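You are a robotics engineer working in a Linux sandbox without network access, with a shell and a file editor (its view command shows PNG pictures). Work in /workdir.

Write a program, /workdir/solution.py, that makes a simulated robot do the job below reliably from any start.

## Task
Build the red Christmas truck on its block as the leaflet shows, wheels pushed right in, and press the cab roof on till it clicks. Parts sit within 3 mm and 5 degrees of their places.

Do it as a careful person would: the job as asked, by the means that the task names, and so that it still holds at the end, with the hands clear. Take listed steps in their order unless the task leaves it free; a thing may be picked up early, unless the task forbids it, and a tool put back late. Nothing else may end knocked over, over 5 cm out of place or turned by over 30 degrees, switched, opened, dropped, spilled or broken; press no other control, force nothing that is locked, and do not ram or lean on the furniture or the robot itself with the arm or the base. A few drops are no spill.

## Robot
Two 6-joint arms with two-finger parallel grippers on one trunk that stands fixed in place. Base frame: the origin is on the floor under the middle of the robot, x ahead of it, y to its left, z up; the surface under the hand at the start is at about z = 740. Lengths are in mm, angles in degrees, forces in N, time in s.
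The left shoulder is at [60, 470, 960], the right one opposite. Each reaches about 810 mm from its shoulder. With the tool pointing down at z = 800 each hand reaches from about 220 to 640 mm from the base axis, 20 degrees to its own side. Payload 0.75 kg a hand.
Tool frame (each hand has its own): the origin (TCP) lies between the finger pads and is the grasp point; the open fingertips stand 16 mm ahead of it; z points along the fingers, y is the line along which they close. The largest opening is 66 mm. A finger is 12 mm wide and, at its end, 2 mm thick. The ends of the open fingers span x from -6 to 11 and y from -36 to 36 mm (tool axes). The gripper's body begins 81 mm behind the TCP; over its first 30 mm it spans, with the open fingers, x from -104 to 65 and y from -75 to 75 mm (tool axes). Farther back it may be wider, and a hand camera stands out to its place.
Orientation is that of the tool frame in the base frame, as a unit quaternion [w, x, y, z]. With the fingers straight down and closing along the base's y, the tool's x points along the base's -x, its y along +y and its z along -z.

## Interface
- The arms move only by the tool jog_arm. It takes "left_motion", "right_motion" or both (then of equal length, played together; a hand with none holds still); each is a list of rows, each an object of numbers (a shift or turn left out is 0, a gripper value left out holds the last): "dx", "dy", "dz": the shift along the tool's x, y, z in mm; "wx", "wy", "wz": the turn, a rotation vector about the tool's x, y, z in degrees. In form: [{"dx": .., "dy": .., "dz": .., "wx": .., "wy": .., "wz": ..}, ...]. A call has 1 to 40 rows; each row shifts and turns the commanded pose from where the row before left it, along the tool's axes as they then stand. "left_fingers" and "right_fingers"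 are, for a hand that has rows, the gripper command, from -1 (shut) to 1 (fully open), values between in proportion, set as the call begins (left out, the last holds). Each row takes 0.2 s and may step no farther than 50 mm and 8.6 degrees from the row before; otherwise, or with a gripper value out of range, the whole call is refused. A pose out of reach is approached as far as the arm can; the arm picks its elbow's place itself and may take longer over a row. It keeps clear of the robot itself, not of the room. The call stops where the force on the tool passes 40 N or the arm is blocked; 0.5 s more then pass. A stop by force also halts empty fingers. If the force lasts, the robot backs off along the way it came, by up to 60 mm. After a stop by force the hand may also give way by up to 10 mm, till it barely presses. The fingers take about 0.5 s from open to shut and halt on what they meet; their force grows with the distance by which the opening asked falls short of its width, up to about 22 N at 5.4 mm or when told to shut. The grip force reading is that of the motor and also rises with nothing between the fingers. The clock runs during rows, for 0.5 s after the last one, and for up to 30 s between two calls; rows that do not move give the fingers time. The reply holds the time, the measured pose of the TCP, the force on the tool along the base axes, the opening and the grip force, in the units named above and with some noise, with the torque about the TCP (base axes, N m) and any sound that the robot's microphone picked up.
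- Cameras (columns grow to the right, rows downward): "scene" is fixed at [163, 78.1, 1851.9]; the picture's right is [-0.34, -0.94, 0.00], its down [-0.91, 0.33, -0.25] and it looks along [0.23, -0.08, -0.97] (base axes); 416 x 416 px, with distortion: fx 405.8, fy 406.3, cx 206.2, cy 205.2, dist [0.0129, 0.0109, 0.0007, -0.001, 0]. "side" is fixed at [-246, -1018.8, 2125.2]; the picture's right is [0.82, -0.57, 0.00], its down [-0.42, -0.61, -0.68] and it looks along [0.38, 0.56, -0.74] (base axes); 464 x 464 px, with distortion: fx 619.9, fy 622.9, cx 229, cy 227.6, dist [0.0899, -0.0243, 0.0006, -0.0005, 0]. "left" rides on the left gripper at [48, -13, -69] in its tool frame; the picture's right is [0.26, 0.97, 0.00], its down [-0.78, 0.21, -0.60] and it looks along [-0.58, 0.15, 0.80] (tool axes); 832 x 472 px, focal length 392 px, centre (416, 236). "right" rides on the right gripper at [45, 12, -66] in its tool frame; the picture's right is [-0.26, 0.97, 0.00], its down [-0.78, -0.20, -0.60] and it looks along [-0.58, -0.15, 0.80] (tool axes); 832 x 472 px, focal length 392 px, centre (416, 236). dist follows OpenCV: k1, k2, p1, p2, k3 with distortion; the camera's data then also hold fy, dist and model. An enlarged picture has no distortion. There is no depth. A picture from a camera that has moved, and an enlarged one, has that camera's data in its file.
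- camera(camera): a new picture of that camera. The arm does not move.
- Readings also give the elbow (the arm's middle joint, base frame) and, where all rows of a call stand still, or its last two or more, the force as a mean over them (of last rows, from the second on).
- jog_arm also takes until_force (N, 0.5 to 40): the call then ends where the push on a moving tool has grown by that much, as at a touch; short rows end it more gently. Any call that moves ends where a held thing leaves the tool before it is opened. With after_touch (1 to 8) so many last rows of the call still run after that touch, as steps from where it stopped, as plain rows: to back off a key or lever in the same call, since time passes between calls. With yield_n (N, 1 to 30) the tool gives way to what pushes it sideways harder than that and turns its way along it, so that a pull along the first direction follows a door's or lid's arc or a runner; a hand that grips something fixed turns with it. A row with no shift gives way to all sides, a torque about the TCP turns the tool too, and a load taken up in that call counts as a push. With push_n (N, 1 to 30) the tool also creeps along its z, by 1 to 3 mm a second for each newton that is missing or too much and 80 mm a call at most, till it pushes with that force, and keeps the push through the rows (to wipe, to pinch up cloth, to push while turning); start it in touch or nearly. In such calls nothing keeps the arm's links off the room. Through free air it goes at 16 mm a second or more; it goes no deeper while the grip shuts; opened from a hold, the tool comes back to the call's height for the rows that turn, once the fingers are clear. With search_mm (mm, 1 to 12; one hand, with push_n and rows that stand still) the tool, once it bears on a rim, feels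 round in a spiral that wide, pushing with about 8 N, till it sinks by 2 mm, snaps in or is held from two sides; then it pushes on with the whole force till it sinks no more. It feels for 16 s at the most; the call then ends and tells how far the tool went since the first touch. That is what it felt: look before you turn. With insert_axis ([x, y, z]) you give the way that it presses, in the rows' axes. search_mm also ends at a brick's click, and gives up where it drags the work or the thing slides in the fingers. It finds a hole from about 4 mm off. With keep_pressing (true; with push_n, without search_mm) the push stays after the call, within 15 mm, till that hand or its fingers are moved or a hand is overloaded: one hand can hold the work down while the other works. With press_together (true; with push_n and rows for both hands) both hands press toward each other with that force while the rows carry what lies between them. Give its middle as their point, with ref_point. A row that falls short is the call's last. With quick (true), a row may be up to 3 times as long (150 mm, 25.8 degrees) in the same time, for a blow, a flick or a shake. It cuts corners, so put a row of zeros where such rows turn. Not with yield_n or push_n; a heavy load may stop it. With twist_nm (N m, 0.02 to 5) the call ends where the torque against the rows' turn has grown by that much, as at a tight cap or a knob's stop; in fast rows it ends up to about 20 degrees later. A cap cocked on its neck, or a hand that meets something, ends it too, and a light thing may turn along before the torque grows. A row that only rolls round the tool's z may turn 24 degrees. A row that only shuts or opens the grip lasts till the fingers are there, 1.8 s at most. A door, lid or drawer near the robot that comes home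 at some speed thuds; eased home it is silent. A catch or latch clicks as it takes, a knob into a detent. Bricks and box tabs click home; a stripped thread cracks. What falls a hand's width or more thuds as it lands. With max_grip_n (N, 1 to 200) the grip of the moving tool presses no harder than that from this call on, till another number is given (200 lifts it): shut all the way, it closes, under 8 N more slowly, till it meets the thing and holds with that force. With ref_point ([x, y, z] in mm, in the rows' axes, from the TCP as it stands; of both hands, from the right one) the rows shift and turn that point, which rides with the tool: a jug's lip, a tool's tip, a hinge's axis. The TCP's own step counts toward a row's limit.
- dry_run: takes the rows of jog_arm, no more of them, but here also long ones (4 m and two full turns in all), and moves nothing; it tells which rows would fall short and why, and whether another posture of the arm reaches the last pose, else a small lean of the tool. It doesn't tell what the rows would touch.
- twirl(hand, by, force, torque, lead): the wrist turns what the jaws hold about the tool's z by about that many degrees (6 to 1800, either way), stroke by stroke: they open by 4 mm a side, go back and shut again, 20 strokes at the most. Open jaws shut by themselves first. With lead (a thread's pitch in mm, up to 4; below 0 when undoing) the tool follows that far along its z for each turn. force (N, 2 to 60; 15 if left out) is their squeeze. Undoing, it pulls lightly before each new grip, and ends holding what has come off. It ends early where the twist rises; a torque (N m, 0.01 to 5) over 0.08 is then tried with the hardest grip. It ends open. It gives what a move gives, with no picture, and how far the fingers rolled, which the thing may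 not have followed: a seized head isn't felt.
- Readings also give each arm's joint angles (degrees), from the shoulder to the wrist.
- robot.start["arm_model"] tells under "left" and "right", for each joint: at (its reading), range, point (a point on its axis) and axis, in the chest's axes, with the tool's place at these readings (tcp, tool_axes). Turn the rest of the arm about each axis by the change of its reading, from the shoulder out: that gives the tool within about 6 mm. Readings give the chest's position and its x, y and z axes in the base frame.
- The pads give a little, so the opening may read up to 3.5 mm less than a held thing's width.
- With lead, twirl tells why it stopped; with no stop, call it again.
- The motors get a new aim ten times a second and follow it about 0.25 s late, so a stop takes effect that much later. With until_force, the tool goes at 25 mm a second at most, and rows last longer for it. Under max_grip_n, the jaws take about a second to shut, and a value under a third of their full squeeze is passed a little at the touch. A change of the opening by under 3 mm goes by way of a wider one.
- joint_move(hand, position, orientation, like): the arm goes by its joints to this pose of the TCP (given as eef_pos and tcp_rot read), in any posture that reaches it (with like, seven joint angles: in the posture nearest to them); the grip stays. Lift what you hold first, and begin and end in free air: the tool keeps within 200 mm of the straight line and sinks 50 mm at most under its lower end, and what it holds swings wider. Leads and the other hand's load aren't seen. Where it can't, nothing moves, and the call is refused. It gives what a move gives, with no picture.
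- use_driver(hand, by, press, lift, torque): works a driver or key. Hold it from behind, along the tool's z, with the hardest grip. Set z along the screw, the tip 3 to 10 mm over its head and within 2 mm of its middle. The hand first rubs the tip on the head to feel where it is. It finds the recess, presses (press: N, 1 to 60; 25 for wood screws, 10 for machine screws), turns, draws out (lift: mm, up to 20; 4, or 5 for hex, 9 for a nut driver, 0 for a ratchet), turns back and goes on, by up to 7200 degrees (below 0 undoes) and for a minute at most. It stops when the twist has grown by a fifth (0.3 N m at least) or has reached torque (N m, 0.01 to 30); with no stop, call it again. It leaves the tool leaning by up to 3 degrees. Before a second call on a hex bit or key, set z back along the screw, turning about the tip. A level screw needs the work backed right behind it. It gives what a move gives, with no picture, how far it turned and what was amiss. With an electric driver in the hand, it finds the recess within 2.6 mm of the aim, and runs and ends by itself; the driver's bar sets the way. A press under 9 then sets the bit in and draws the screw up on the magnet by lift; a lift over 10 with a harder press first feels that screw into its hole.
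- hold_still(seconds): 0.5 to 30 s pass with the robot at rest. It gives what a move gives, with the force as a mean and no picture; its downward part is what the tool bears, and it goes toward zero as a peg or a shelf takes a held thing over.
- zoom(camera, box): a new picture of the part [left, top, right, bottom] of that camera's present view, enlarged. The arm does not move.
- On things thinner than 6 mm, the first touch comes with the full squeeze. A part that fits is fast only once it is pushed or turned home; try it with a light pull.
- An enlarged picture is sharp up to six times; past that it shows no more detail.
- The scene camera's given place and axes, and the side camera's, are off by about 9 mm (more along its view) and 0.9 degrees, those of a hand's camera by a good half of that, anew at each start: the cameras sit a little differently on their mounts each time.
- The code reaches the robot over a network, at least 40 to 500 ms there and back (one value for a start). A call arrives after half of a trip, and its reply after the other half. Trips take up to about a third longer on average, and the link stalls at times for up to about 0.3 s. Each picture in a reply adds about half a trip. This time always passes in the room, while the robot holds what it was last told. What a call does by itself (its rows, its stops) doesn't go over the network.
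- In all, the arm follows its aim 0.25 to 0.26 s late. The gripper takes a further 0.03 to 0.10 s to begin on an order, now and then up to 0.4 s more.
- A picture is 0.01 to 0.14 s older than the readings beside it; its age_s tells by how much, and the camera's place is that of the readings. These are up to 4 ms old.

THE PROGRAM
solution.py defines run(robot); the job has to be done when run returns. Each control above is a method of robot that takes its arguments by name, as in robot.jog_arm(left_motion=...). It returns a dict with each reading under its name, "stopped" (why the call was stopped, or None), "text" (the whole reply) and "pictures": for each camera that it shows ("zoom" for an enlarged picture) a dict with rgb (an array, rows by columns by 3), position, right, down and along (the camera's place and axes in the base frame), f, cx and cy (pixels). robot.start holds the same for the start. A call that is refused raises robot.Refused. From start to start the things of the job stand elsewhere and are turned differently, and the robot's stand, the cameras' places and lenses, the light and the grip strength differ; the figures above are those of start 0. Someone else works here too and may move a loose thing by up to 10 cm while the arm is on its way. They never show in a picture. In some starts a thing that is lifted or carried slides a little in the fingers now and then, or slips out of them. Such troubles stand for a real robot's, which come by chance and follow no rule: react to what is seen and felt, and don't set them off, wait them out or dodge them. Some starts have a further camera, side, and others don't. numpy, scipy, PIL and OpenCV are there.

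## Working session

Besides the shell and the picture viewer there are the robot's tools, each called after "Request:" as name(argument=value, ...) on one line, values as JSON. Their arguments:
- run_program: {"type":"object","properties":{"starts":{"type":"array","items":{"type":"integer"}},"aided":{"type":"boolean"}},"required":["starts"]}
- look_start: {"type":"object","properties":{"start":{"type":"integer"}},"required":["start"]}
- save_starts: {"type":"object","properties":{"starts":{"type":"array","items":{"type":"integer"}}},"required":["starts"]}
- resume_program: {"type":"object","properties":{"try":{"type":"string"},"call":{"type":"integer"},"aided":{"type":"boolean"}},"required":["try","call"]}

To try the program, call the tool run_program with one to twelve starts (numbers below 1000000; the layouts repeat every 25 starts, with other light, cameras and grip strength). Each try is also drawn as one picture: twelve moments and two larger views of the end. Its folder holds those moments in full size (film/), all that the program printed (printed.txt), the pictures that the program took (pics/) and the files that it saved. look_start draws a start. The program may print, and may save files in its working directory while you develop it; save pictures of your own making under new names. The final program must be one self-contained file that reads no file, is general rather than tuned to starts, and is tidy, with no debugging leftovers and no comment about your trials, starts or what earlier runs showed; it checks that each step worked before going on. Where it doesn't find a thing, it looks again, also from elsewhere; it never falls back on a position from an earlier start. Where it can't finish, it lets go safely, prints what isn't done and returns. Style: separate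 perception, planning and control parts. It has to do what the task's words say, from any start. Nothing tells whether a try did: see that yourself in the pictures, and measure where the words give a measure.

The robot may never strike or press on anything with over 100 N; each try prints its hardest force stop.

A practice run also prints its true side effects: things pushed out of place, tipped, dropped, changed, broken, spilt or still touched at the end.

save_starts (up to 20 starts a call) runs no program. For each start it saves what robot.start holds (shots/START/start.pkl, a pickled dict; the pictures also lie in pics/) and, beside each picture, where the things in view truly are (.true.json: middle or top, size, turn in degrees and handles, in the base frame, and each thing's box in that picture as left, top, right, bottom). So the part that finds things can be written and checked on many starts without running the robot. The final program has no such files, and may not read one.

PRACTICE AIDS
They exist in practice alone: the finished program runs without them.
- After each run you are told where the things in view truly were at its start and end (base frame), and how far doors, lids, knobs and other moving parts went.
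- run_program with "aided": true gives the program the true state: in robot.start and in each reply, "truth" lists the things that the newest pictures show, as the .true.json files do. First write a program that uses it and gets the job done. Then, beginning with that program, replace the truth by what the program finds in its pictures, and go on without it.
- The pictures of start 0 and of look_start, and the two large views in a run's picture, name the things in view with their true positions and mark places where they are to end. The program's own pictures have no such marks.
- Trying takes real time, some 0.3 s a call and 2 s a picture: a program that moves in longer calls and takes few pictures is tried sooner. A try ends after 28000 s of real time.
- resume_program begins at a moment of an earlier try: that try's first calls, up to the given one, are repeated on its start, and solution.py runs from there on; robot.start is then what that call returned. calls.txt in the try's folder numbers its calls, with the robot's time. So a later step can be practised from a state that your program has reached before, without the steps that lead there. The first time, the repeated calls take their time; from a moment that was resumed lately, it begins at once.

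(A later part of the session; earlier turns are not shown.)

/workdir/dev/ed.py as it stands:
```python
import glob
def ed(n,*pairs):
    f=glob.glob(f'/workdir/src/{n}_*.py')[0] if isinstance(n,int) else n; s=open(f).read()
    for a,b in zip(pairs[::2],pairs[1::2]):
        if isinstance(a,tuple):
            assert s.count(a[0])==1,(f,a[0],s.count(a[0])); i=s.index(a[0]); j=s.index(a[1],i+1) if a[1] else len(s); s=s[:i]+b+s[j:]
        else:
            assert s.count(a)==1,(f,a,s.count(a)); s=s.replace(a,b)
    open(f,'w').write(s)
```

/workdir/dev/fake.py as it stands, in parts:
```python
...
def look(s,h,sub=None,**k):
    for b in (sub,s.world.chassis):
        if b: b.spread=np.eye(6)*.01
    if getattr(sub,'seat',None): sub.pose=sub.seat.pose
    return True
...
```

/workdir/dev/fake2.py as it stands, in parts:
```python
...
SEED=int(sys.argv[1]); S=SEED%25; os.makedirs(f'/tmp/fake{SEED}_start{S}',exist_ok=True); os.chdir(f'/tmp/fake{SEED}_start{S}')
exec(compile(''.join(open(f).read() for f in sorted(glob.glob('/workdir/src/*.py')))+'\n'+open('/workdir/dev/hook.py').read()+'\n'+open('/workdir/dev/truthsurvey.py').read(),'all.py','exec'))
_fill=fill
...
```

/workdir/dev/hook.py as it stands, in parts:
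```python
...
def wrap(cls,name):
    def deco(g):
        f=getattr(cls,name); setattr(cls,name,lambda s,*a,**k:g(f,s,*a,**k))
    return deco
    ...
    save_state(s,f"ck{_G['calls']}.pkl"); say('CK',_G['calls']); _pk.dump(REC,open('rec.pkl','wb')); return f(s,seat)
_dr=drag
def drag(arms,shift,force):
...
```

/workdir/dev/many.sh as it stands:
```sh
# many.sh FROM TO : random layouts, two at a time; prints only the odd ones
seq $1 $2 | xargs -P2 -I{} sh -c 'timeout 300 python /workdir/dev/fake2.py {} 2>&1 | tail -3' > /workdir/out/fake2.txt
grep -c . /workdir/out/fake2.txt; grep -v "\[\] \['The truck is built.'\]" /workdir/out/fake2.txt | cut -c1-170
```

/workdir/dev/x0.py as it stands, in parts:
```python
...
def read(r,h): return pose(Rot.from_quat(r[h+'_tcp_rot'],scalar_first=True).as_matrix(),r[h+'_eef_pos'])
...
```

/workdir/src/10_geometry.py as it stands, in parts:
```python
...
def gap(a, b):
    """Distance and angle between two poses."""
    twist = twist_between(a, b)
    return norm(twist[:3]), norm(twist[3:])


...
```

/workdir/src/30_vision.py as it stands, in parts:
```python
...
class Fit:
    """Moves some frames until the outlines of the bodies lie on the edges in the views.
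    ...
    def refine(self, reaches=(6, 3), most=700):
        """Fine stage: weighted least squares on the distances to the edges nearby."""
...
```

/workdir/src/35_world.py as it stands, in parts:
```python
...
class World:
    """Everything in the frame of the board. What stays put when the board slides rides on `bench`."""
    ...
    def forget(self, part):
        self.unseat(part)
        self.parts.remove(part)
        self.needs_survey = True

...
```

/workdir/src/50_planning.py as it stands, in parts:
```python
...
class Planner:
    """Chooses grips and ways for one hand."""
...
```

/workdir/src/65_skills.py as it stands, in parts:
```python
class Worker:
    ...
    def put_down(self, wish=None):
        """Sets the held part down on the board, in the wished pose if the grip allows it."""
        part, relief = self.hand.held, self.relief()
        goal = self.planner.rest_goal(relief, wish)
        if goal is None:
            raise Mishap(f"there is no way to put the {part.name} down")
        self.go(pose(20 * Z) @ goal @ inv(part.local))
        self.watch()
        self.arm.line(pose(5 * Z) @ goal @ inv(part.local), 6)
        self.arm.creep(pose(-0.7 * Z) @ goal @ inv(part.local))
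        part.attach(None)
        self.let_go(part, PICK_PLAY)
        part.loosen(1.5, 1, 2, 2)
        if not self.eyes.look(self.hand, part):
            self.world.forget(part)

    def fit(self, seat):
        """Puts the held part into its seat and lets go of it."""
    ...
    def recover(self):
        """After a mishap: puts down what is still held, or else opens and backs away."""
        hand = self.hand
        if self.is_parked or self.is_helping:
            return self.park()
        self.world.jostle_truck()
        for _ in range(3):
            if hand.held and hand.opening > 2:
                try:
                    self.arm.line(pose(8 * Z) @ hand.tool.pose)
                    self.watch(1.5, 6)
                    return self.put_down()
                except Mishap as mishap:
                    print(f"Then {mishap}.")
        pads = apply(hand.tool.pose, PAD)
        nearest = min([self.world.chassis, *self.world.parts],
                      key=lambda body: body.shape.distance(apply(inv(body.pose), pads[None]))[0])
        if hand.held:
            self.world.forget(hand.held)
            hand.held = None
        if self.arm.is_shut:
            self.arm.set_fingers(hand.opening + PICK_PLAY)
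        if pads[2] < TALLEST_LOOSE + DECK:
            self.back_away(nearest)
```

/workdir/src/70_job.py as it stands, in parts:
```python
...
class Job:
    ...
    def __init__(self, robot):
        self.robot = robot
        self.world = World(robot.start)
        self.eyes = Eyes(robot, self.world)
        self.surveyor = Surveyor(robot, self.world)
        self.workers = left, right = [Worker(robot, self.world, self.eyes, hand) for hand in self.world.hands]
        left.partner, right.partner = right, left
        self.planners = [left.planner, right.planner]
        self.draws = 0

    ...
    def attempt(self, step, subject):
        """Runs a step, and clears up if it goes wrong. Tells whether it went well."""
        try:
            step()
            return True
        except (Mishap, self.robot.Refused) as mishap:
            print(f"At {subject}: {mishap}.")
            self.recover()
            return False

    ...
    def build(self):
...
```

View /workdir/runs/035_start126/film.png

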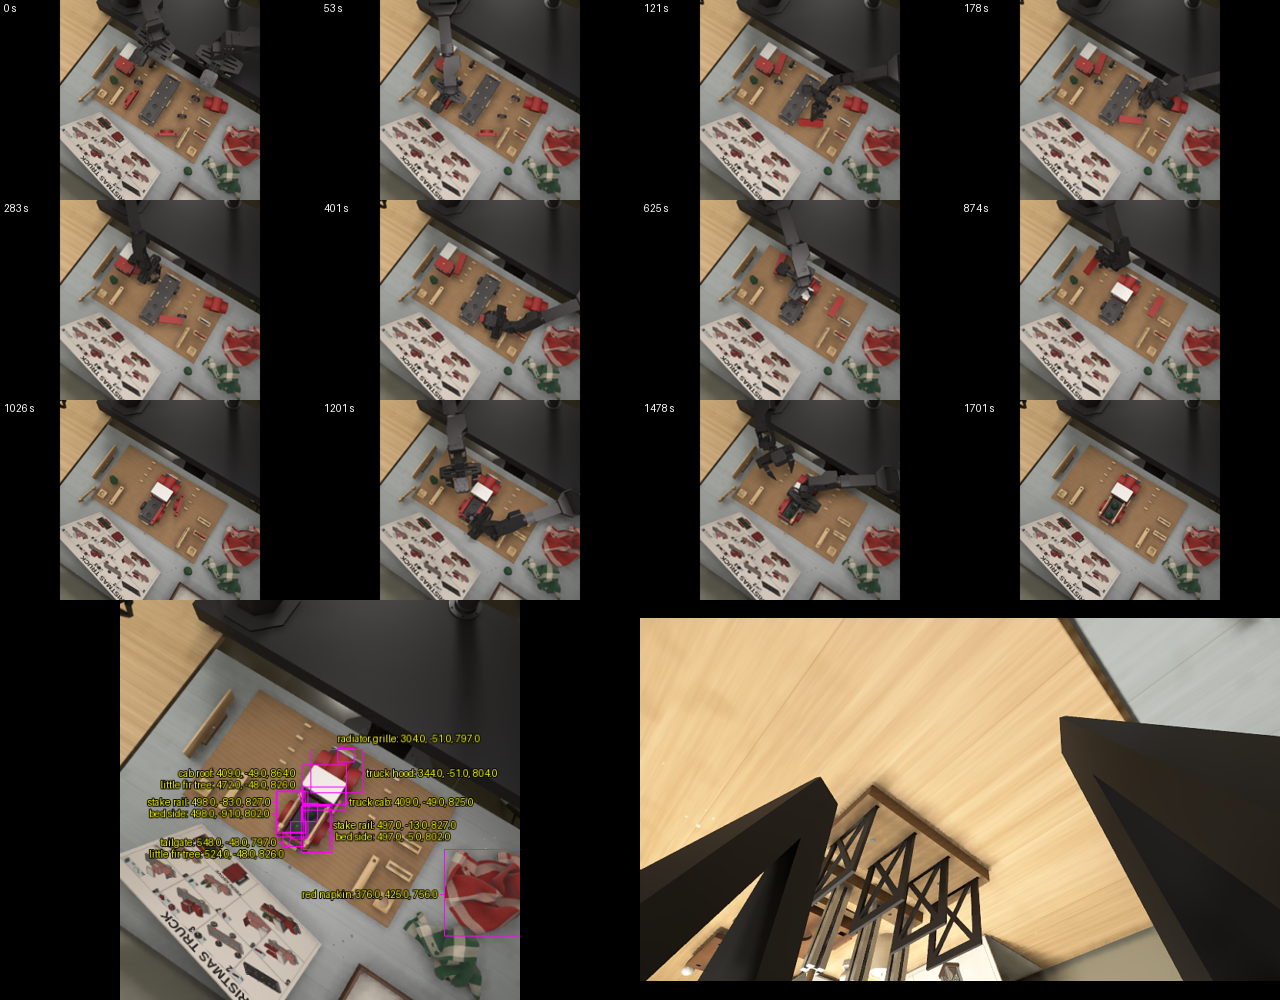

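```bash
cd /workdir && cat src/10_geometry.py | head -130 && cat src/30_vision.py && cat dev/build.py && grep -n "\.fit\b" dev/hook.py src/*.py
```

```text
"""Builds the wooden Christmas truck with two arms.

The file has these parts, in this order: geometry, shapes of the kit, perception, planning,
control, and the job itself. Lengths are in mm and angles in degrees. A pose is a 4 x 4 matrix,
a twist is a shift followed by a rotation vector.
"""
import os

for _name in ("OMP_NUM_THREADS", "OPENBLAS_NUM_THREADS"):
    os.environ.setdefault(_name, "1")

import itertools
import re
from collections import namedtuple

import cv2
import numpy as np
from scipy.spatial import ConvexHull
from scipy.spatial.transform import Rotation

cv2.setNumThreads(1)

# ======================================================================================
# Geometry
# ======================================================================================

RAD = np.pi / 180
X, Y, Z = np.eye(3)
norm = np.linalg.norm


def unit(v):
    v = np.asarray(v, float)
    return v / (norm(v, axis=-1, keepdims=True) + 1e-12)


def rot(vector):
    """Rotation matrix of a rotation vector, or of each of several."""
    if np.ndim(vector) > 1:
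        return Rotation.from_rotvec(vector, degrees=True).as_matrix()
    return cv2.Rodrigues(np.asarray(vector, float) * RAD)[0]


def rotvec(matrix):
    return Rotation.from_matrix(matrix[..., :3, :3]).as_rotvec(degrees=True)


def pose(position=(0, 0, 0), rotation=None):
    out = np.eye(4)
    out[:3, 3] = position
    if rotation is not None:
        out[:3, :3] = rotation
    return out


def turn(vector):
    return pose(rotation=rot(vector))


def inv(t):
    back = t[:3, :3].T
    return pose(-back @ t[:3, 3], back)


def apply(t, points):
    return np.asarray(points) @ t[:3, :3].T + t[:3, 3]


def twisted(t, twist):
    """The pose shifted and turned along its own axes."""
    return t @ pose(twist[:3], rot(twist[3:]))


def twist_between(a, b):
    step = np.linalg.solve(a, b)
    return np.concatenate([step[..., :3, 3], rotvec(step)], -1)


def gap(a, b):
    """Distance and angle between two poses."""
    twist = twist_between(a, b)
    return norm(twist[:3]), norm(twist[3:])


def blend(a, b, share):
    return twisted(a, twist_between(a, b) * share)


def angle(a, b):
    return np.arccos(np.clip(np.sum(unit(a) * unit(b), -1), -1, 1)) / RAD


def swing(a, b):
    """The smallest rotation that turns direction a into direction b."""
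    axis = np.cross(a, b)
    if norm(axis) < 1e-9:
        axis = np.cross(a, X if abs(a[0]) < 0.9 else Y)
    return rot(unit(axis) * angle(a, b))


def levelled(t, height=0):
    """The pose without its tilt, at this height."""
    return pose((*t[:2, 3], height), rot(rotvec(t) * Z))


def squared_up(matrix):
    u, _, vt = np.linalg.svd(matrix)
    return u @ vt


class Frame:
    """A pose that rides on its parent frame."""

    def __init__(self, local=None, parent=None):
        self.local = np.eye(4) if local is None else local
        self.parent = parent

    @property
    def pose(self):
        return self.local if self.parent is None else self.parent.pose @ self.local

    @pose.setter
    def pose(self, value):
        self.local = value if self.parent is None else inv(self.parent.pose) @ value

    def attach(self, parent):
        where = self.pose
        self.parent = parent
        self.pose = where



# ======================================================================================
# Perception: fitting the shapes to pictures
# ======================================================================================

OPPONENT = np.array([(0.25, 0.35, 0.15), (1.6, -1.6, 0), (0, 1.5, -1.5)], np.float32)


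def tone(rgb):
    """Log brightness and two log colour ratios; their differences ignore exposure and cast."""
    return np.log(rgb + np.float32(12)) @ OPPONENT.T


def shaded(material, normal):
    """Faces that are turned away from above are darker, and warmer from the board's glow."""
    light = np.interp(normal[:, 2], (-1, 0, 0.7, 1), (0.4, 0.55, 0.93, 1))[:, None]
    return COLOURS[material] * light ** (0.92, 1.03, 1.15)


def sample(image, pixels, mode=cv2.INTER_LINEAR):
    """The image's values at a 2-d array of pixels."""
    return cv2.remap(image, np.asarray(pixels, np.float32), None, mode,
                     borderMode=cv2.BORDER_REPLICATE)


def camera_pose(picture):
    axes = np.stack([picture["right"], picture["down"], picture["along"]], 1)
    return pose(picture["position"], squared_up(axes))


class View:
    """A picture without distortion, and the frame of the camera that took it."""

    def __init__(self, picture, camera):
        self.camera, self.screens = camera, []
        self.rgb = picture["rgb"]
        self.focal = np.array([picture["f"], picture.get("fy", picture["f"])])
        self.centre = np.array([picture["cx"], picture["cy"]]) - 0.5
        self.size = np.array(self.rgb.shape[1::-1])

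    def freeze(self, movers):
        """Keeps the camera, and these bodies that may hide things from it, as they now stand."""
        self.camera = Frame(self.camera.pose)
        self.screens = [Body(body.name, body.shape, body.pose) for body in movers]
        return self

    def project(self, points):
        seen = apply(inv(self.camera.pose), points)
        depth = np.maximum(seen[..., 2], 1e-3)
        return self.centre + self.focal * seen[..., :2] / depth[..., None], depth

    def rays(self, pixels):
        flat = (pixels - self.centre) / self.focal
        return unit(np.c_[flat, np.ones(len(flat))]) @ self.camera.pose[:3, :3].T

    def inside(self, pixels, margin=3):
        return np.all((pixels > margin) & (pixels < self.size - 1 - margin), -1)

    def tones(self, blur, shrink=1):
        image = self.rgb
        if shrink > 1:
            image = cv2.resize(image, None, fx=1 / shrink, fy=1 / shrink,
                               interpolation=cv2.INTER_AREA)
        return tone(cv2.GaussianBlur(image.astype(np.float32), (0, 0), blur / shrink))


class Outline:
    """The edge points of one body that a view should show, and the contrast due at each."""

    def __init__(self, view, body, scenery, most, spacing=3.0):
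        self.view, self.body = view, body
        where, eye = body.pose, view.camera.pose[:3, 3]
        rows = body.shape.edges
        sight = unit(apply(inv(where), eye) - rows[:, :3])
        f1, f2 = np.sum(sight * rows[:, 6:9], 1), np.sum(sight * rows[:, 9:12], 1)
        rows = rows[(f1 * f2 < 0) | ((rows[:, 12] > 0) & (np.minimum(f1, f2) > 0.08))]
        pixels, depth = view.project(apply(where, rows[:, :3]))
        rows = rows[view.inside(pixels) & (depth > 15)]
        self.points, self.tangents = rows[:, :3], rows[:, 3:6]
        if not len(rows):
            return
        self.update()
        run = np.cumsum(np.minimum(rows[:, 13] * self.stretch, 3 * spacing))
        self.keep(np.diff(run // max(spacing, run[-1] / most), prepend=0) > 0)
        count = len(self.points)
        side = 2.0 * self.normals
        depth, material, normal, owner = (
            value.reshape((3, count) + value.shape[1:]) for value in cast(scenery + view.screens, eye, view.rays(
                np.vstack([self.pixels, self.pixels - side, self.pixels + side]))))
        distance = norm(apply(where, self.points) - eye, axis=1)
        self.contrast = tone(shaded(material[2], normal[2])) - tone(shaded(material[1], normal[1]))
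        self.materials = material[1:].T
        alike = ((material[1] == material[2]) & (np.sum(normal[1] * normal[2], 1) > 0.8)
                 & (np.abs(depth[1] - depth[2]) < 6))
        shown = (depth[0] > distance - 1.5) & ~alike
        if body.shape.solids[0].material != ROBOT:
            shown &= np.all(material != ROBOT, 0)
        self.contrast, self.materials = self.contrast[shown], self.materials[shown]
        self.keep(shown)

    def __len__(self):
        return len(self.points)

    def keep(self, which):
        self.points, self.tangents = self.points[which], self.tangents[which]
        self.update()

    def update(self):
        where = self.body.pose
        self.pixels, self.depth = self.view.project(apply(where, self.points))
        along = self.view.project(apply(where, self.points + 0.1 * self.tangents))[0] - self.pixels
        self.stretch = 10 * norm(along, axis=1)
        self.normals = unit(along[:, ::-1] * (1, -1))

    def jacobian(self, frames):
        """How each pixel moves with a twist of each frame: points x 2 x 6 frames."""
        camera = self.view.camera.pose
        points = apply(self.body.pose, self.points)
        flat = (self.pixels - self.view.centre) / self.view.focal
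        by_world = (camera[:3, :2].T - flat[:, :, None] * camera[:3, 2]) * (
            self.view.focal / self.depth[:, None])[:, :, None]
        out = np.zeros((len(points), 2, 6 * len(frames)))
        for k, frame in enumerate(frames):
            sign = int(self.body.rides_on(frame)) - int(self.view.camera.rides_on(frame))
            if sign:
                where = frame.pose
                by_shift = sign * by_world @ where[:3, :3]
                out[:, :, 6 * k:6 * k + 3] = by_shift
                out[:, :, 6 * k + 3:6 * k + 6] = RAD * np.cross(
                    apply(inv(where), points)[:, None], by_shift)
        return out

    def find_edges(self, reach):
        """Looks across the outline for the likeliest few edges at each point."""
        steps = np.arange(-reach - 3, reach + 4)
        along = self.normals[:, ::-1] * (1, -1)
        line = self.pixels[:, None] + steps[:, None] * self.normals[:, None]
        rgb = np.mean([sample(self.view.rgb, line + k * along[:, None]) for k in (-1.5, -0.5, 0.5, 1.5)],
                      0, dtype=np.float32)
        self.is_washed_out = ((COLOURS[self.materials].min((1, 2)) > 90)
                              & (rgb[:, np.abs(steps) <= 2].min((1, 2)) > 235))
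        tones = tone(rgb)
        slope = norm(rgb[:, 2:] - rgb[:, :-2], axis=-1)
        before, here, after = slope[:, 1:-3], slope[:, 2:-2], slope[:, 3:-1]
        step = tones[:, 5:-1] - tones[:, 1:-5]
        sharp = norm(tones[:, 4:-2] - tones[:, 2:-4], axis=-1)
        wide = norm(tones[:, 6:] - tones[:, :-6], axis=-1)
        size, due = norm(step, axis=-1), norm(self.contrast, axis=1)[:, None]
        agreement = np.sum(step * self.contrast[:, None], -1) / (size * due + 1e-6)
        trust = np.minimum(6 * due ** 2, 3) * np.all(self.materials != UNKNOWN, 1)[:, None]
        merit = (sharp ** 2 / (sharp ** 2 + (0.05 + 0.22 * due) ** 2) * np.exp(trust * (agreement - 1))
                 * np.clip(3.5 * sharp / (wide + 0.01) - 1, 0.1, 1)
                 * ((here >= before) & (here > after) & (here > 5)))
        offset = steps[3:-3] + 0.5 * (after - before) / np.maximum(2 * here - before - after, 1e-3)
        best = np.argsort(-merit, 1)[:, :3]
        self.merit = np.take_along_axis(merit, best, 1)
        offset = np.clip(np.take_along_axis(offset, best, 1), -99, 99)
        self.found = self.pixels[:, None] + offset[:, :, None] * self.normals[:, None]

    def residuals(self, width):
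        """Distance to the edge found at each point, and how much it is to be believed."""
        offset = np.sum((self.found - self.pixels[:, None]) * self.normals[:, None], -1)
        weight = self.merit * np.exp(-0.5 * (offset / width) ** 2)
        total = weight.sum(1)
        return (weight * offset).sum(1) / (total + 1e-9), total / (total + 0.15)

    def agreement(self, width=1.0):
        """How well each point lies on an edge. Pale edges lost in overexposure don't count."""
        return self.residuals(width)[1][~self.is_washed_out]


class Fit:
    """Moves some frames until the outlines of the bodies lie on the edges in the views.

    `free` maps each frame to its uncertainty: six deviations along its own axes, or a covariance.
    """

    def __init__(self, views, bodies, scenery, free):
        self.views, self.bodies, self.scenery = views, bodies, scenery
        self.frames = list(free)
        self.origins = [frame.local.copy() for frame in self.frames]
        self.prior = np.zeros((6 * len(free),) * 2)
        for k, spread in enumerate(free.values()):
            spread = np.asarray(spread, float)
            self.prior[6 * k:6 * k + 6, 6 * k:6 * k + 6] = (
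                np.diag(spread ** 2) if spread.ndim == 1 else spread)
        self.covariance = self.prior
        self.outlines = []

    def trace(self, most):
        outlines = [Outline(view, body, self.scenery, most)
                    for view in self.views for body in self.bodies]
        self.outlines = [outline for outline in outlines if len(outline)]
        return bool(self.outlines)

    def move(self, step):
        for frame, twist in zip(self.frames, step.reshape(-1, 6)):
            frame.local = twisted(frame.local, twist)
        for outline in self.outlines:
            outline.update()

    def moved(self):
        return np.concatenate([twist_between(origin, frame.local)
                               for origin, frame in zip(self.origins, self.frames)])

    def undo(self):
        for origin, frame in zip(self.origins, self.frames):
            frame.local = origin.copy()

    def search(self, tries=1200):
        """Coarse stage: draws poses from the uncertainty and closes in on the best."""
        if not self.trace(300):
            return self
        random = np.random.default_rng(0)
        root = np.linalg.cholesky(self.prior)
        moves = [(outline.jacobian(self.frames) @ root).astype(np.float32) for outline in self.outlines]
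        spread = np.sqrt(np.median(np.concatenate([np.sum(m ** 2, (1, 2)) for m in moves])) / 2)
        width = np.clip(spread / 2.5, 2, 10)
        guesses = random.normal(size=(tries, len(root)))
        guesses[0] = 0
        metric = sum(np.einsum("nik,nil->kl", m, m) for m in moves) / sum(len(m) for m in moves)
        while True:
            shrink = 2 if width > 2.5 else 1
            tones = {view: view.tones(0.6 * width, shrink) for view in {o.view for o in self.outlines}}
            jitter = np.linalg.cholesky(np.linalg.inv(metric / (0.6 * width) ** 2 + 6 * np.eye(len(root))))
            for _ in range(3):
                score = -0.6 * np.sum(guesses ** 2, 1)
                for outline, move in zip(self.outlines, moves):
                    pixels = outline.pixels.astype(np.float32) + (
                        guesses.astype(np.float32) @ move.reshape(-1, len(root)).T).reshape(len(guesses), -1, 2)
                    pixels = (pixels + 0.5) / shrink - 0.5
                    side = (outline.normals * width * 0.8 / shrink).astype(np.float32)
                    step = sample(tones[outline.view], pixels + side) - sample(tones[outline.view], pixels - side)
                    due = (0.7 * outline.contrast).astype(np.float32)
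                    score += np.sum(2 * np.einsum("gnc,nc->gn", step, due) / (
                        np.einsum("gnc,gnc->gn", step, step) + np.sum(due ** 2, 1) + 0.03), 1)
                best = guesses[np.argsort(-score)[:12]]
                guesses = np.vstack([best, best[:4].mean(0), np.repeat(best, np.arange(26, 2, -2), 0)
                                     + random.normal(size=(180, len(root))) @ jitter.T])
            if width <= 2:
                break
            width = max(2, width / 1.8)
        self.move(root @ best[0])
        return self

    def refine(self, reaches=(6, 3), most=700):
        """Fine stage: weighted least squares on the distances to the edges nearby."""
        stiffness = np.linalg.inv(self.prior)
        for reach in reaches:
            if not self.trace(most):
                break
            rows = []
            for outline in self.outlines:
                outline.find_edges(reach)
                rows.append(np.einsum("ni,nik->nk", outline.normals, outline.jacobian(self.frames)))
            rows = np.vstack(rows)
            for width in np.geomspace(0.6 * reach, 0.9, 6):
                error, weight = np.hstack([o.residuals(width) for o in self.outlines])
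                weight = weight / (2.0 + width ** 2)
                self.covariance = np.linalg.inv(stiffness + (rows.T * weight) @ rows)
                self.move(self.covariance @ (rows.T @ (weight * error) - stiffness @ self.moved()))
        return self

    def support(self, *bodies):
        """The share of these bodies' outline that lies on edges, and the number of its points."""
        weights = np.concatenate([[], *(o.agreement() for o in self.outlines if o.body in (bodies or self.bodies))])
        return weights.sum() / max(len(weights), 1), len(weights)


def edges_explained(views, body, scenery):
    """By how many points more of a body's outline lies on edges than chance would have it."""
    outlines = [Outline(view, body, scenery, 3000) for view in views]
    for outline in filter(len, outlines):
        outline.find_edges(3)
    return sum(np.sum(outline.agreement(1.3) - 0.4) for outline in filter(len, outlines))
import sys,glob
s=''.join(open(f).read() for f in sorted(glob.glob('/workdir/src/*.py')))
for a in sys.argv[1:]: s+='\n'+(f'RESUME="/workdir/runs/{a}"\n' if a.endswith('.pkl') else open(f'/workdir/dev/{a}.py').read())
compile(s,'solution.py','exec'); open('/workdir/solution.py','w').write(s)
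dev/hook.py:37:    T=sub.local if sub else None; ok=f(s,h,sub,**k); F=s.fit; _G['n']+=1; tag=[x.name for x in _tb.extract_stack() if x.name not in('_','<lambda>')][-1]; c=s.world.chassis
dev/hook.py:92:    if hasattr(job,'eyes'): job.eyes.fit=job.eyes.last_view=None
src/42_eyes.py:81:        self.fit = fit = Fit(views, [world.board, *near], world.scenery,
src/70_job.py:147:            self.take(part, carry, seat).fit(seat)
```

```bash
cd /workdir && cat src/55_survey.py
```

```text
# ======================================================================================
# Perception: finding the board and the loose parts
# ======================================================================================

BOARD_HEIGHT = 749
BENCH_LOW, BENCH_HIGH = np.array([-225, -470]), np.array([330, 430])


def likelihood(tones, expected, brightness_spread, colour_spread):
    spread = np.concatenate([np.full(np.shape(expected)[:-1] + (1,), brightness_spread),
                             colour_spread * (1 + 1.6 * np.abs(expected[..., 1:]))], -1)
    return np.exp(-0.5 * np.sum(((tones - expected) / spread) ** 2, -1)) / spread.prod(-1)


def blurred(image, width):
    return cv2.GaussianBlur(image.astype(np.float32), (0, 0), width)


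class Finder:
    """Looks in one view for loose parts, where the colours are not those of the things known."""

    CELL = 1.7
    SURE, FAIR = 0.6, 0.38

    def __init__(self, world, view):
        self.world, self.view = world, view
        self.eye = view.camera.pose[:3, 3]
        self.shrink = self.CELL * view.focal[0] / self.eye[2]
        self.ground, self.props = Relief(world.things), Relief([])
        self.props.height = cv2.dilate(self.ground.height, np.ones((9, 9)))
        self.ground.height = cv2.erode(self.ground.height, np.ones((5, 5)))
        rgb = cv2.resize(view.rgb, None, fx=1 / self.shrink, fy=1 / self.shrink, interpolation=cv2.INTER_AREA)
        size = rgb.shape[:2]
        self.rays = view.rays((np.indices(size)[::-1].reshape(2, -1).T + 0.5) * self.shrink - 0.5)
        met = [cast(world.things + view.screens, self.eye, rays) for rays in np.array_split(self.rays, 20)]
        depth, material, normal, _ = (np.concatenate(column) for column in zip(*met))
        spots = apply(inv(world.bench.pose), self.eye + depth[:, None] * self.rays)
        off_board = norm(np.maximum(np.abs(spots) - (175, 305, 130), 0), axis=1)
        on_bench = (np.all((spots[:, :2] > BENCH_LOW) & (spots[:, :2] < BENCH_HIGH), 1)
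                    & ((spots[:, 2] < 40) | (off_board == 0)) & (material != ROBOT))
        self.chance = (on_bench * np.exp(-off_board / 150)).reshape(size)
        self.material = material.reshape(size)
        colours = shaded(material, normal).reshape(*size, 3)
        plain = np.isin(self.material, (BOARD, TABLE)) & (self.chance > 0)
        self.tones = tone(rgb * (np.median(colours[plain] / (rgb[plain] + 1.0), 0) if plain.any() else 1))
        self.usual = self._background(tone(colours))
        self._evidence = {}

    def _background(self, expected):
        """How likely each pixel is without a part there, in the light that falls about it or in shadow."""
        for material in (BOARD, TABLE):
            here = self.material == material
            if here.any():
                offset = self.tones - expected
                typical = np.median(offset[here], 0)
                fits = (here & (norm(offset - typical, axis=-1) < 0.2))[..., None]
                expected[here] += ((blurred(offset * fits, 18) + 0.02 * typical)
                                   / (blurred(fits, 18)[..., None] + 0.02))[here]
        plain = np.isin(self.material, (BOARD, TABLE))
        return 1 + np.where(plain, 0.8 * likelihood(self.tones, expected, 0.05, 0.04)
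                            + 0.2 * likelihood(self.tones, expected - 0.25 * X, 0.16, 0.06),
                            likelihood(self.tones, expected, 0.2, 0.07))

    def evidence(self, material):
        """How much each pixel speaks for a side face and for a top face of this material."""
        if material not in self._evidence:
            side, top = tone(shaded([material] * 2, np.array([X, Z])))
            odds = np.array([likelihood(self.tones, side, 0.2, 0.07), likelihood(self.tones, top, 0.14, 0.07)])
            self._evidence[material] = np.clip(np.log((0.3 + odds) / self.usual) - 0.7, -2, 2)
        taken = cv2.dilate((self.material == material).astype(np.uint8), np.ones((3, 3))) > 0
        return np.where(taken, np.minimum(self._evidence[material], -0.3), self._evidence[material])

    def claim(self, part):
        self.world.parts.append(part)
        _, material, _, owner = cast([part], self.eye, self.rays)
        self.material = np.where(owner >= 0, material, self.material.ravel()).reshape(self.material.shape)

    def _seeds(self, kind):
        """The rays to the likeliest spots: patches of the part's colour and of about its size."""
        material = np.bincount(kind.shape.skin(5)[2]).argmax()
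        signs = np.maximum(self.evidence(material), 0).mean(0)
        width = np.median(kind.shape.high - kind.shape.low) / 3.5 / self.CELL
        blobs = ((blurred(signs, width) - blurred(signs, 2.5 * width)) * self.chance).astype(np.float32)
        for _ in range(10):
            row, column = np.unravel_index(blobs.argmax(), blobs.shape)
            if blobs[row, column] > 0.03:
                yield self.rays[blobs.argmax()]
            cv2.circle(blobs, (int(column), int(row)), int(0.7 * kind.shape.radius / self.CELL), 0, -1)

    @staticmethod
    def _offsets(shape, turns):
        points = np.vstack([shape.skin(shape.radius / 5)[0], shape.corners[::len(shape.corners) // 60 + 1]])
        return (points - shape.middle) @ np.swapaxes(turns, 1, 2)

    def _lowered(self, shape, turns, rays):
        """Poses with the part's middle on these rays, as low as what is under it allows."""
        offsets = self._offsets(shape, turns)
        heights = -offsets[..., 2].min(1)
        for again in (True, True, False):
            middles = self.eye + rays * ((heights - self.eye[2]) / rays[:, 2])[:, None]
            if again:
                heights = (self.ground.under(middles[:, None] + offsets) - offsets[..., 2]).max(1)
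        poses = np.tile(np.eye(4), (len(rays), 1, 1))
        poses[:, :3, :3], poses[:, :3, 3] = turns, middles - turns @ shape.middle
        return poses

    def _imbalance(self, shape, poses):
        """From 0 where a part would stay as it is, to 1 where it would surely topple."""
        offsets = self._offsets(shape, poses[:, :3, :3])
        points = apply_all(poses, shape.middle[None]) + offsets
        gaps = np.maximum(points[..., 2] - self.props.under(points) - 1, 0)
        sideways = rot(np.outer(range(0, 360, 30), Z)) @ X
        borne = (offsets @ sideways.T - 5 * gaps[..., None]).max(1).min(1)
        return np.clip(-borne / 8, 0, 1)

    def _maps(self, shape, blur):
        materials = np.unique(shape.skin(shape.radius / 11)[2])
        return materials, np.array([[blurred(face, blur / self.CELL) for face in self.evidence(material)]
                                    for material in materials])

    def _cover(self, shape, poses, maps):
        """The evidence at points of the part's skin for each pose, and the area that each point shows."""
        points, normals, materials = shape.skin(shape.radius / 11)
        points, normals = apply_all(poses, points), normals @ np.swapaxes(poses[:, :3, :3], 1, 2)
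        facing = np.einsum("nmk,nk->nm", normals, unit(self.eye - poses[:, :3, 3]))
        cells = np.clip(((self.view.project(points)[0] + 0.5) / self.shrink).astype(int),
                        0, np.subtract(self.material.shape[::-1], 1))
        return (maps[1][np.searchsorted(maps[0], materials), (normals[..., 2] > 0.5).astype(int),
                        cells[..., 1], cells[..., 0]], np.maximum(facing, 0))

    def guesses(self, kind, seed):
        """A few unlike poses near a seed in which the part covers much of its colour.

        Upright, lying and leaning poses are bred apart, since they often look much alike.
        """
        shape, random, count = kind.shape, np.random.default_rng(0), 3000
        reach = self.eye[2] / -seed[2]
        family = np.arange(count) % 3
        turns = rot(np.outer(random.uniform(0, 360, count), Z))
        turns[family == 1] @= random.choice([swing(up, Z) for up in (X, -X, Y, -Y, -Z)], count // 3)
        turns[family == 2] = Rotation.random(count // 3, random).as_matrix()
        rays = unit(seed + random.normal(size=(count, 3)) * shape.radius / 6 / reach)
        for blur in (5, 3.5, 2.5, 1.8, 1.2, 0.8):
            poses = self._lowered(shape, turns, rays)
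            values, areas = self._cover(shape, poses, self._maps(shape, blur))
            scores = np.sum((values + 0.25 * blur - 0.4 * self._imbalance(shape, poses)[:, None]) * areas, 1)
            best = np.concatenate([self._unlike(kind, turns, np.where(family == k, scores, -np.inf), many)
                                   for k, many in enumerate((1 + blur, 1 + 2 * blur, 2 + 3 * blur))])
            parents = np.repeat(best, 30)
            family = family[parents]
            noise = random.normal(size=(len(parents), 6)) * (np.arange(len(parents)) % 30 > 0)[:, None]
            noise[family < 2, 3:5] = 0
            turns = rot(noise[:, 3:] * (2, 2, 1) * blur / shape.radius / RAD) @ turns[parents]
            rays = unit(rays[parents] + noise[:, :3] * 0.7 * blur / reach)
        return poses[best[scores[best] > 0.4 * scores.max()]]

    @staticmethod
    def _unlike(kind, turns, scores, count):
        """The indices of the best attitudes that are not nearly the same."""
        scores, best = scores.copy(), []
        while len(best) < count and scores.max() > -np.inf:
            best.append(scores.argmax())
            twins = turns[best[-1]] @ kind.twins[:, :3, :3]
            scores[np.einsum("tij,nij->nt", twins, turns).max(1) > 1 + 2 * np.cos(25 * RAD)] = -np.inf
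        return np.array(best)

    def judge(self, part):
        """Brings a part onto its edges and rates it by them and by its colour."""
        fit = Fit([self.view], [part], self.world.things + [part], {part: part.spread})
        match, count = fit.search(300).refine((4, 3), most=300).support()
        values, areas = self._cover(part.shape, part.pose[None], self._maps(part.shape, 0.8))
        filled = np.interp(np.average(values > -1, weights=areas), (0.2, 0.55, 1), (0, 0.85, 1))
        return match * filled * (count > Eyes.FEWEST_POINTS)

    def _best(self, kind, poses):
        rated = [(0.0, None)]
        for where in poses:
            part = Part(kind, where)
            is_level = np.abs(where[2, :3]).max() > 0.9999
            part.loosen(1.2, 1 if is_level else 3, 2 if is_level else 8, 3)
            favour = (0.02 * is_level + 0.02 * (where[2, 2] > 0.99)
                      + 0.1 * any(where is held for held in HOLDERS.get(kind, []))
                      - 0.08 * self._imbalance(kind.shape, where[None])[0])
            rated.append((self.judge(part) + favour, part))
        return max(rated, key=lambda pair: pair[0])

    def find(self, kind):
        """Adds the parts of this kind that the world lacks, as far as they show."""
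        world, doubtful = self.world, []
        places = [[where] for where in HOLDERS.get(kind, [])]
        places += [[seat.pose] for seat in world.seats if seat.kind is kind and not seat.part]
        for poses in itertools.chain(places, (self.guesses(kind, seed) for seed in self._seeds(kind))):
            rating, part = self._best(kind, poses)
            if rating > self.SURE:
                self._accept(part, rating)
            elif rating > self.FAIR:
                doubtful.append((rating, part))
            if not world.lacks(kind):
                return
        for rating, part in sorted(doubtful, key=lambda pair: -pair[0]):
            if world.lacks(kind):
                self._accept(part, rating)

    def _accept(self, part, rating):
        points = apply(part.pose, part.shape.skin(5)[0])
        if all(np.mean(other.shape.distance(apply(inv(other.pose), points)) < 4) < 0.3
               for other in self.world.loose):
            tilt = angle(part.pose[:3, :3] @ part.kind.axis, Z) - angle(part.kind.axis, Z)
            part.match = rating
            part.is_doubtful = rating < self.SURE or abs(tilt) > 5 or part.kind is RAIL
            self.claim(part)

    def find_all(self):
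        for kind in (CAB, HOOD, BED_SIDE, ROOF, TREE, WHEEL, TAILGATE, GRILLE, RAIL):
            if self.world.lacks(kind):
                self.find(kind)


def reconsider(world, part, views):
    """Works a doubtful part's pose out afresh from several near views. Tells whether it is there at all."""
    kind, random = part.kind, np.random.default_rng(0)
    world.parts.remove(part)
    finders = [Finder(world, view) for view in views]
    world.parts.append(part)
    places = HOLDERS.get(kind, []) + [seat.pose for seat in world.seats if seat.kind is kind and not seat.part]
    poses = [part.pose, *(place for place in places if gap(place, part.pose)[0] < 60)]
    for finder in finders:
        poses += list(finder.guesses(kind, unit(part.middle - finder.eye)))
    spread = spread_about(kind.shape.middle, np.eye(3), (2, 2, 2, 8 if kind is RAIL else 4, 4, 4))
    slack = {view.camera: (0.7, 0.7, 0.7, 0.01, 0.01, 0.01) for view in views[1:]}
    skin = cloud(kind.shape, 5)

    def rated(where):
        part.pose = where
        fit = Fit(views, [part], world.things, {part: spread, **slack}).search(400).refine(most=250)
        points = apply(part.pose, skin)
        is_plugged_in = any(gap(place, part.pose)[0] < 4 for place in places)
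        lift = 0 if is_plugged_in else np.min(points[:, 2] - finders[0].ground.under(points))
        score = edges_explained(views, part, world.things) * np.interp(lift, (-12, -2, 4, 15), (0.5, 1, 1, 0.6))
        out = score, fit.support()[0], part.pose
        fit.undo()
        return out

    best = []
    for _ in range(3):
        best = sorted(best + [rated(where) for where in poses], key=lambda rating: -rating[0])[:3]
        poses = [twisted(where, twist) for _, _, where in best
                 for twist in random.multivariate_normal(np.zeros(6), 3 * spread, 3)]
        poses += [where @ kind.lookalike for _, _, where in best if kind.lookalike is not None]
    score, part.match, part.pose = best[0]
    part.spread = spread / 9
    return score > (15 if part.match > 0.53 else 60)


class Surveyor:
    """Looks over the whole bench with the scene camera, while the arms are out of its way."""

    PIXELS_PER_MM = 1.3

    def __init__(self, robot, world):
        self.robot, self.world = robot, world

    def _overview(self):
        return self.robot.camera(camera="scene")["pictures"]["scene"]

    def _mosaic(self, overview):
        """One sharp view of the bench, put together from enlargements of like exposure."""
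        world = self.world
        coarse = View(overview, world.scene_camera)
        zoom = self.PIXELS_PER_MM * norm(world.scene_camera.pose[:3, 3]) / coarse.focal[0]
        spots = np.mgrid[BENCH_LOW[0]:BENCH_HIGH[0]:30j, BENCH_LOW[1]:BENCH_HIGH[1]:40j, 0:1].reshape(3, -1).T
        pixels = np.clip(coarse.project(apply(world.bench.pose, spots))[0], 0, coarse.size - 1)
        low, side = pixels.min(0), np.round(coarse.size / zoom)
        size = (zoom * (pixels.max(0) - low)).astype(int)
        centre, focal = zoom * (coarse.centre - low), zoom * coarse.focal[0]

        def warped(view):
            scale = focal / view.focal
            return cv2.warpAffine(np.dstack([view.rgb, np.full(view.rgb.shape[:2], 255, np.uint8)]),
                                  np.c_[np.diag(scale), centre - scale * view.centre], size, flags=cv2.INTER_CUBIC)

        rgb = warped(coarse)[..., :3].copy()
        for cell in np.unique((pixels - low) // (side - 3), axis=0):
            corner = np.clip(np.round(low + cell * (side - 3) - 1), 0, coarse.size - side)
            picture = self.robot.zoom(camera="scene", box=[*corner.tolist(), *(corner + side).tolist()])
            tile = warped(View(picture["pictures"]["zoom"], None))
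            here = tile[..., 3] == 255
            rgb[here] = np.clip(tile[here, :3] * (rgb[here].mean(0) / tile[here, :3].mean(0)), 0, 255)
        return View({"rgb": rgb, "f": focal, "cx": centre[0] + 0.5, "cy": centre[1] + 0.5}, world.scene_camera)

    @staticmethod
    def _board_middle(overview):
        """Where in the robot's base frame a board-sized patch is warmer in colour than its border."""
        view = View(overview, Frame(camera_pose(overview)))
        spots = np.mgrid[0:1000:5, -700:700:5, BOARD_HEIGHT:BOARD_HEIGHT + 1][..., 0].transpose(1, 2, 0)
        warmth = sample(view.tones(1), view.project(spots)[0])[..., 2]
        inner, outer = (cv2.boxFilter(warmth, -1, size, normalize=False) for size in ((121, 69), (135, 83)))
        contrast = inner / (121 * 69) - (outer - inner) / (135 * 83 - 121 * 69)
        return spots[50:-50, 70:-70].reshape(-1, 3)[contrast[50:-50, 70:-70].argmax()]

    def _find_leaflet(self, view):
        """Moves the leaflet to where its blank margin is brighter and warmer than the table about it."""
        leaflet, tones = self.world.leaflet, view.tones(1.5)
        depth, width, height = leaflet.shape.high
        slope = unit((depth, 0, height))
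        rim = [(y * Y - depth * X, slope) for y in np.linspace(-width, width, 40)]
        rim += [(side * width * Y - depth * X + up * slope, -side * Y) for side in (1, -1) for up in range(0, 150, 10)]
        points, inward = map(np.array, zip(*rim))
        for step, band in ((6, 5), (1, 2.5)):
            poses = np.array([pose((x, y, 0)) @ leaflet.pose @ turn(yaw / 4 * Z)
                              for x, y, yaw in itertools.product(step * np.arange(-10, 11), repeat=3)])
            inner, outer = (sample(tones, view.project(apply_all(poses, points + sign * band * inward))[0])
                            for sign in (1, -1))
            contrast = (inner - outer).sum(-1)
            is_pale = np.abs(inner - np.median(outer, (0, 1)))[..., 1:].sum(-1) < 0.5
            leaflet.pose = poses[np.sum(np.clip(contrast, -0.1, 0.25) * is_pale, 1).argmax()]

    def find_board(self):
        """Finds where the scene camera and the robot are, seen from the board. Tells whether it did."""
        world, overview = self.world, self._overview()
        given, pivot = camera_pose(overview), Frame()
        world.scene_camera = camera = Frame(pose(-self._board_middle(overview)) @ given, pivot)
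        marks, scenery = [world.board, world.chassis], [world.table, world.board, world.chassis]
        for across, swivel in ((20, 4), (8, 1.5)):
            Fit([View(overview, camera)], marks, scenery, {pivot: (across, across, 12, 0.6, 0.6, swivel)}).search()
        view = self._mosaic(overview)
        for _ in range(2):
            fit = Fit([view], marks, scenery, {pivot: (5, 5, 12, 0.7, 0.7, 0.7)}).search().refine()
        camera.attach(world.bench)
        heading = levelled(camera.pose @ inv(given))[:3, :3]
        world.place_robot(pose(camera.pose[:3, 3] - heading @ given[:3, 3], heading))
        if fit.support()[0] < Eyes.GOOD_MATCH:
            return False
        Fit([view], [world.divider], world.things, {world.divider: (5, 5, 0.1, 0.1, 0.1, 2)}).search().refine()
        self._find_leaflet(view)
        self._find_parts(view)
        return True

    def survey(self):
        view = self._mosaic(self._overview())
        find_slide(self.world, [view], (4, 15, 40))
        self._find_parts(view)

    def _find_parts(self, view):
        world = self.world
        known = world.loose
        world.parts = [part for part in world.parts if part not in known]
        finder = Finder(world, view.freeze(world.arms))
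        for part in known:
            part.loosen(1.2, 0.3, 0.5, 2)
            if finder.judge(part) > (finder.SURE + finder.FAIR) / 2:
                finder.claim(part)
        finder.find_all()
        world.jostle_truck(0.5)
        world.needs_survey = False
```

```bash
cd /workdir && cat > /tmp/e2.py <<'EOF'
exec(open('/workdir/dev/ed.py').read())
ed(42, """        self.fit = fit = Fit(views, [world.board, *near], world.scenery,
                             {hand.tool: spread, **{body: body.spread for body in near}})
        fit.refine((6, 3))
""", """        fit = Fit(views, [world.board, *near], world.scenery,
                  {hand.tool: spread, **{body: body.spread for body in near}}).refine()
""")
ed(65, """        if not self.eyes.look(self.hand, part):
            self.world.forget(part)

""", """        if not self.eyes.look(self.hand, part) or max(gap(goal, part.pose)) > 12:
            self.world.forget(part)

""")
ed(70, """        self.robot = robot
        self.world = World(robot.start)
""", """        self.robot, self.troubles = robot, (Mishap, robot.Refused, np.linalg.LinAlgError)
        self.world = World(robot.start)
""", "except (Mishap, self.robot.Refused) as mishap:", "except self.troubles as mishap:",
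"            except Mishap as mishap:", "            except self.troubles as mishap:")
ed('/workdir/dev/hook.py', "F=s.fit;", "F=_G['fit'];", "_dr=drag", """@wrap(Fit,'refine')
def _(f,s,*a,**k):
    _G['fit']=s; return f(s,*a,**k)
_dr=drag""")
EOF
python /tmp/e2.py; ls runs/035_start126 | grep -v "^L\|pkl"; sed -n 400,404p runs/035_start126/calls.txt | cut -c1-400; ls runs/035_start126/pics | head -6; cat runs/035_start126/pics/$(ls runs/035_start126/pics | grep json | sed -n 20p) | head -c 700; cat dev/hook.py | head -60 | cut -c1-260
```

```text
calls.txt
film
film.png
log.txt
pics
printed.txt
solution.py
400 815.8 s camera
401 818.5 s jog_arm
402 818.6 s camera
403 821.4 s jog_arm
404 821.5 s camera
432_left.json
432_left.png
435_left.json
435_left.png
438_right.json
438_right.png
{"position": [620.5, 65.1, 1773.0], "right": [-0.5387, 0.8425, 0.0], "down": [0.8234, 0.5265, -0.2116], "along": [-0.1783, -0.114, -0.9774], "f": 1384.3, "cx": 659.3, "cy": -257.9, "age_s": 0.035}# development logging, appended to the sources
import time as _t, sys as _s, traceback as _tb, glob, json
_s.path.insert(0,'/workdir/dev')
np.set_printoptions(precision=1,suppress=True,linewidth=170)
exec('def overlay'+open('/workdir/dev/lib.py').read().split('def overlay')[1].split('def plot')[0])
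exec('NAMES'+open('/workdir/dev/plan.py').read().split('NAMES',1)[1].split('if __name__')[0])
_log=open('log.txt','w'); _G={'t':0,'n':0}
def say(*a): print(f"{_G['t']:6.1f}",re.sub(r' +',' ',' '.join(map(str,a))),file=_log,flush=True)
def wrap(cls,name):
    def deco(g):
        f=getattr(cls,name); setattr(cls,name,lambda s,*a,**k:g(f,s,*a,**k))
    return deco
@wrap(Arm,'take')
def _(f,s,r):
    _G['t']=r['time']; odd=[l for l in r['text'].split('\n') if l and not l.startswith(('time:','left_','right_','chest','left joints allow','right joints allow','stops so far'))]
    if odd: say('  TEXT',odd)
    return f(s,r)
@wrap(Arm,'follow')
def _(f,s,*a,**k):
    f(s,*a,**k)
    if not s.aim_is_known: say('  OFF',s.miss(),s.wanted,s.hand.joints,s.reply[s.hand.side+'_contact_force'])
@wrap(Arm,'creep')
def _(f,s,g,**k):
    r=f(s,g,**k); say('  creep',r,(s.hand.tool.pose-g)[:3,3]); return r
@wrap(Worker,'_slide_in')
def _(f,s,*a): r=f(s,*a); say('  peck',r); return r
@wrap(World,'shift_bench')
def _(f,s,m): f(s,m); say('BENCH',m[:3,3],rotvec(m),s.bench.pose[:3,3])
@wrap(Arm,'land')
def _(f,s,g,w,p):
    f(s,g,w,p); say('  land',(apply(s.hand.tool.pose,p)-apply(g,p)).ravel())
@wrap(Arm,'grip')
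def _(f,s):
    m=twist_between(s.hand.model.forward(s.wanted),s.hand.tool.pose); f(s); say('  grip',s.hand.opening,m[:3])
@wrap(Eyes,'look')
def _(f,s,h,sub=None,**k):
    T=sub.local if sub else None; ok=f(s,h,sub,**k); F=_G['fit']; _G['n']+=1; tag=[x.name for x in _tb.extract_stack() if x.name not in('_','<lambda>')][-1]; c=s.world.chassis
    cv2.imwrite(f"L{_G['n']:03}_{tag}.jpg",overlay(F.views[0],F.outlines,1)[...,::-1])
    say(f"  L{_G['n']} {tag} b{F.support(s.world.board)[0]:.2f} t{norm(h.model.trim[:3,3]):.1f} c{c.match or 0:.2f}/{c.doubt:.1f}",f'{ok} {sub.match or 0:.2f}/{sub.doubt:.1f} {twist_between(T,sub.local)}' if sub else ''); return ok
@wrap(Seat,'misfit')
def _(f,s,w):
    r=f(s,w); tag=_s._getframe(2).f_code.co_name
    if tag in('check','fit') and r[1]+r[2]>1e-3: say('  misfit',tag,s.name,np.array(r))
    return r
@wrap(Worker,'press')
def _(f,s,seat): say('PRESS',seat.name); return f(s,seat)
@wrap(Mishap,'__init__')
def _(f,s,*a): say('MISHAP',*a); f(s,*a)
exec('def report'+open('/workdir/dev/sv.py').read().split('def report')[1].split('ims=[]')[0])
def _draw(W,v,tag):
    F=Fit([v],W.parts+[W.board,W.chassis,W.leaflet,W.divider],W.things,{Frame():[1]*6}); F.trace(300); [o.find_edges(3) for o in F.outlines]; _G['n']+=1
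    cv2.imwrite(f"L{_G['n']:03}_{tag}.jpg",overlay(v,F.outlines,1)[...,::-1])
def _pt(p): return f"{p.name}{'?'*int(p.is_doubtful)} {p.middle.round()} up{p.pose[2,:3]} {p.match or 0:.2f}"
@wrap(Surveyor,'_find_parts')
def _(f,s,v):
    W=s.world; old=list(W.parts); save_state((W,v),f"sv{_G['n']}.pkl"); t0=_t.process_time(); f(s,v); dt=_t.process_time()-t0; _draw(W,v,'survey')
    say(f"SURVEY L{_G['n']} {dt:.0f}s",report(W,truth_of(int(os.getcwd().split('start')[-1]))) if not old else f"lost {[_pt(p) for p in old if p not in W.parts]} new {[_pt(p) for p in W.parts if p not in old]} lacks {[k.name for k in KINDS if W.lacks(k)]}")
_rc=reconsider
def reconsider(W,p,V):
    if 'robot' in _G: save_state((W,p,V),f"in{_G['n']}.pkl")
```

```bash
cd /workdir && python dev/build.py hook truthsurvey && (timeout 280 python dev/fake.py 8 > /tmp/f8.txt 2>&1 & timeout 280 bash dev/many.sh 201 204 > /tmp/many.txt 2>&1; wait); tail -3 /tmp/f8.txt | cut -c1-200; tail -8 /tmp/many.txt | cut -c1-200; python dev/build.py; mkdir -p bak/036 && cp src/* bak/036/; python -m pyflakes solution.py; awk 'length>120' solution.py | wc -l
```

```text
1344.3 PRESS roof
1498.9 END cpu 32 MB 193

4
203 45s 18 [('right bed side', '48')] ['The truck is built.']
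0
python3.13: No module named pyflakes
```

```bash
cd /workdir && cat /tmp/f8.txt | cut -c1-160 | grep -i "built\|not done\|crash"; cat dev/many.sh
```

```text
The truck is built.
# many.sh FROM TO : random layouts, two at a time; prints only the odd ones
seq $1 $2 | xargs -P2 -I{} sh -c 'timeout 300 python /workdir/dev/fake2.py {} 2>&1 | tail -3' > /workdir/out/fake2.txt
grep -c . /workdir/out/fake2.txt; grep -v "\[\] \['The truck is built.'\]" /workdir/out/fake2.txt | cut -c1-170
```

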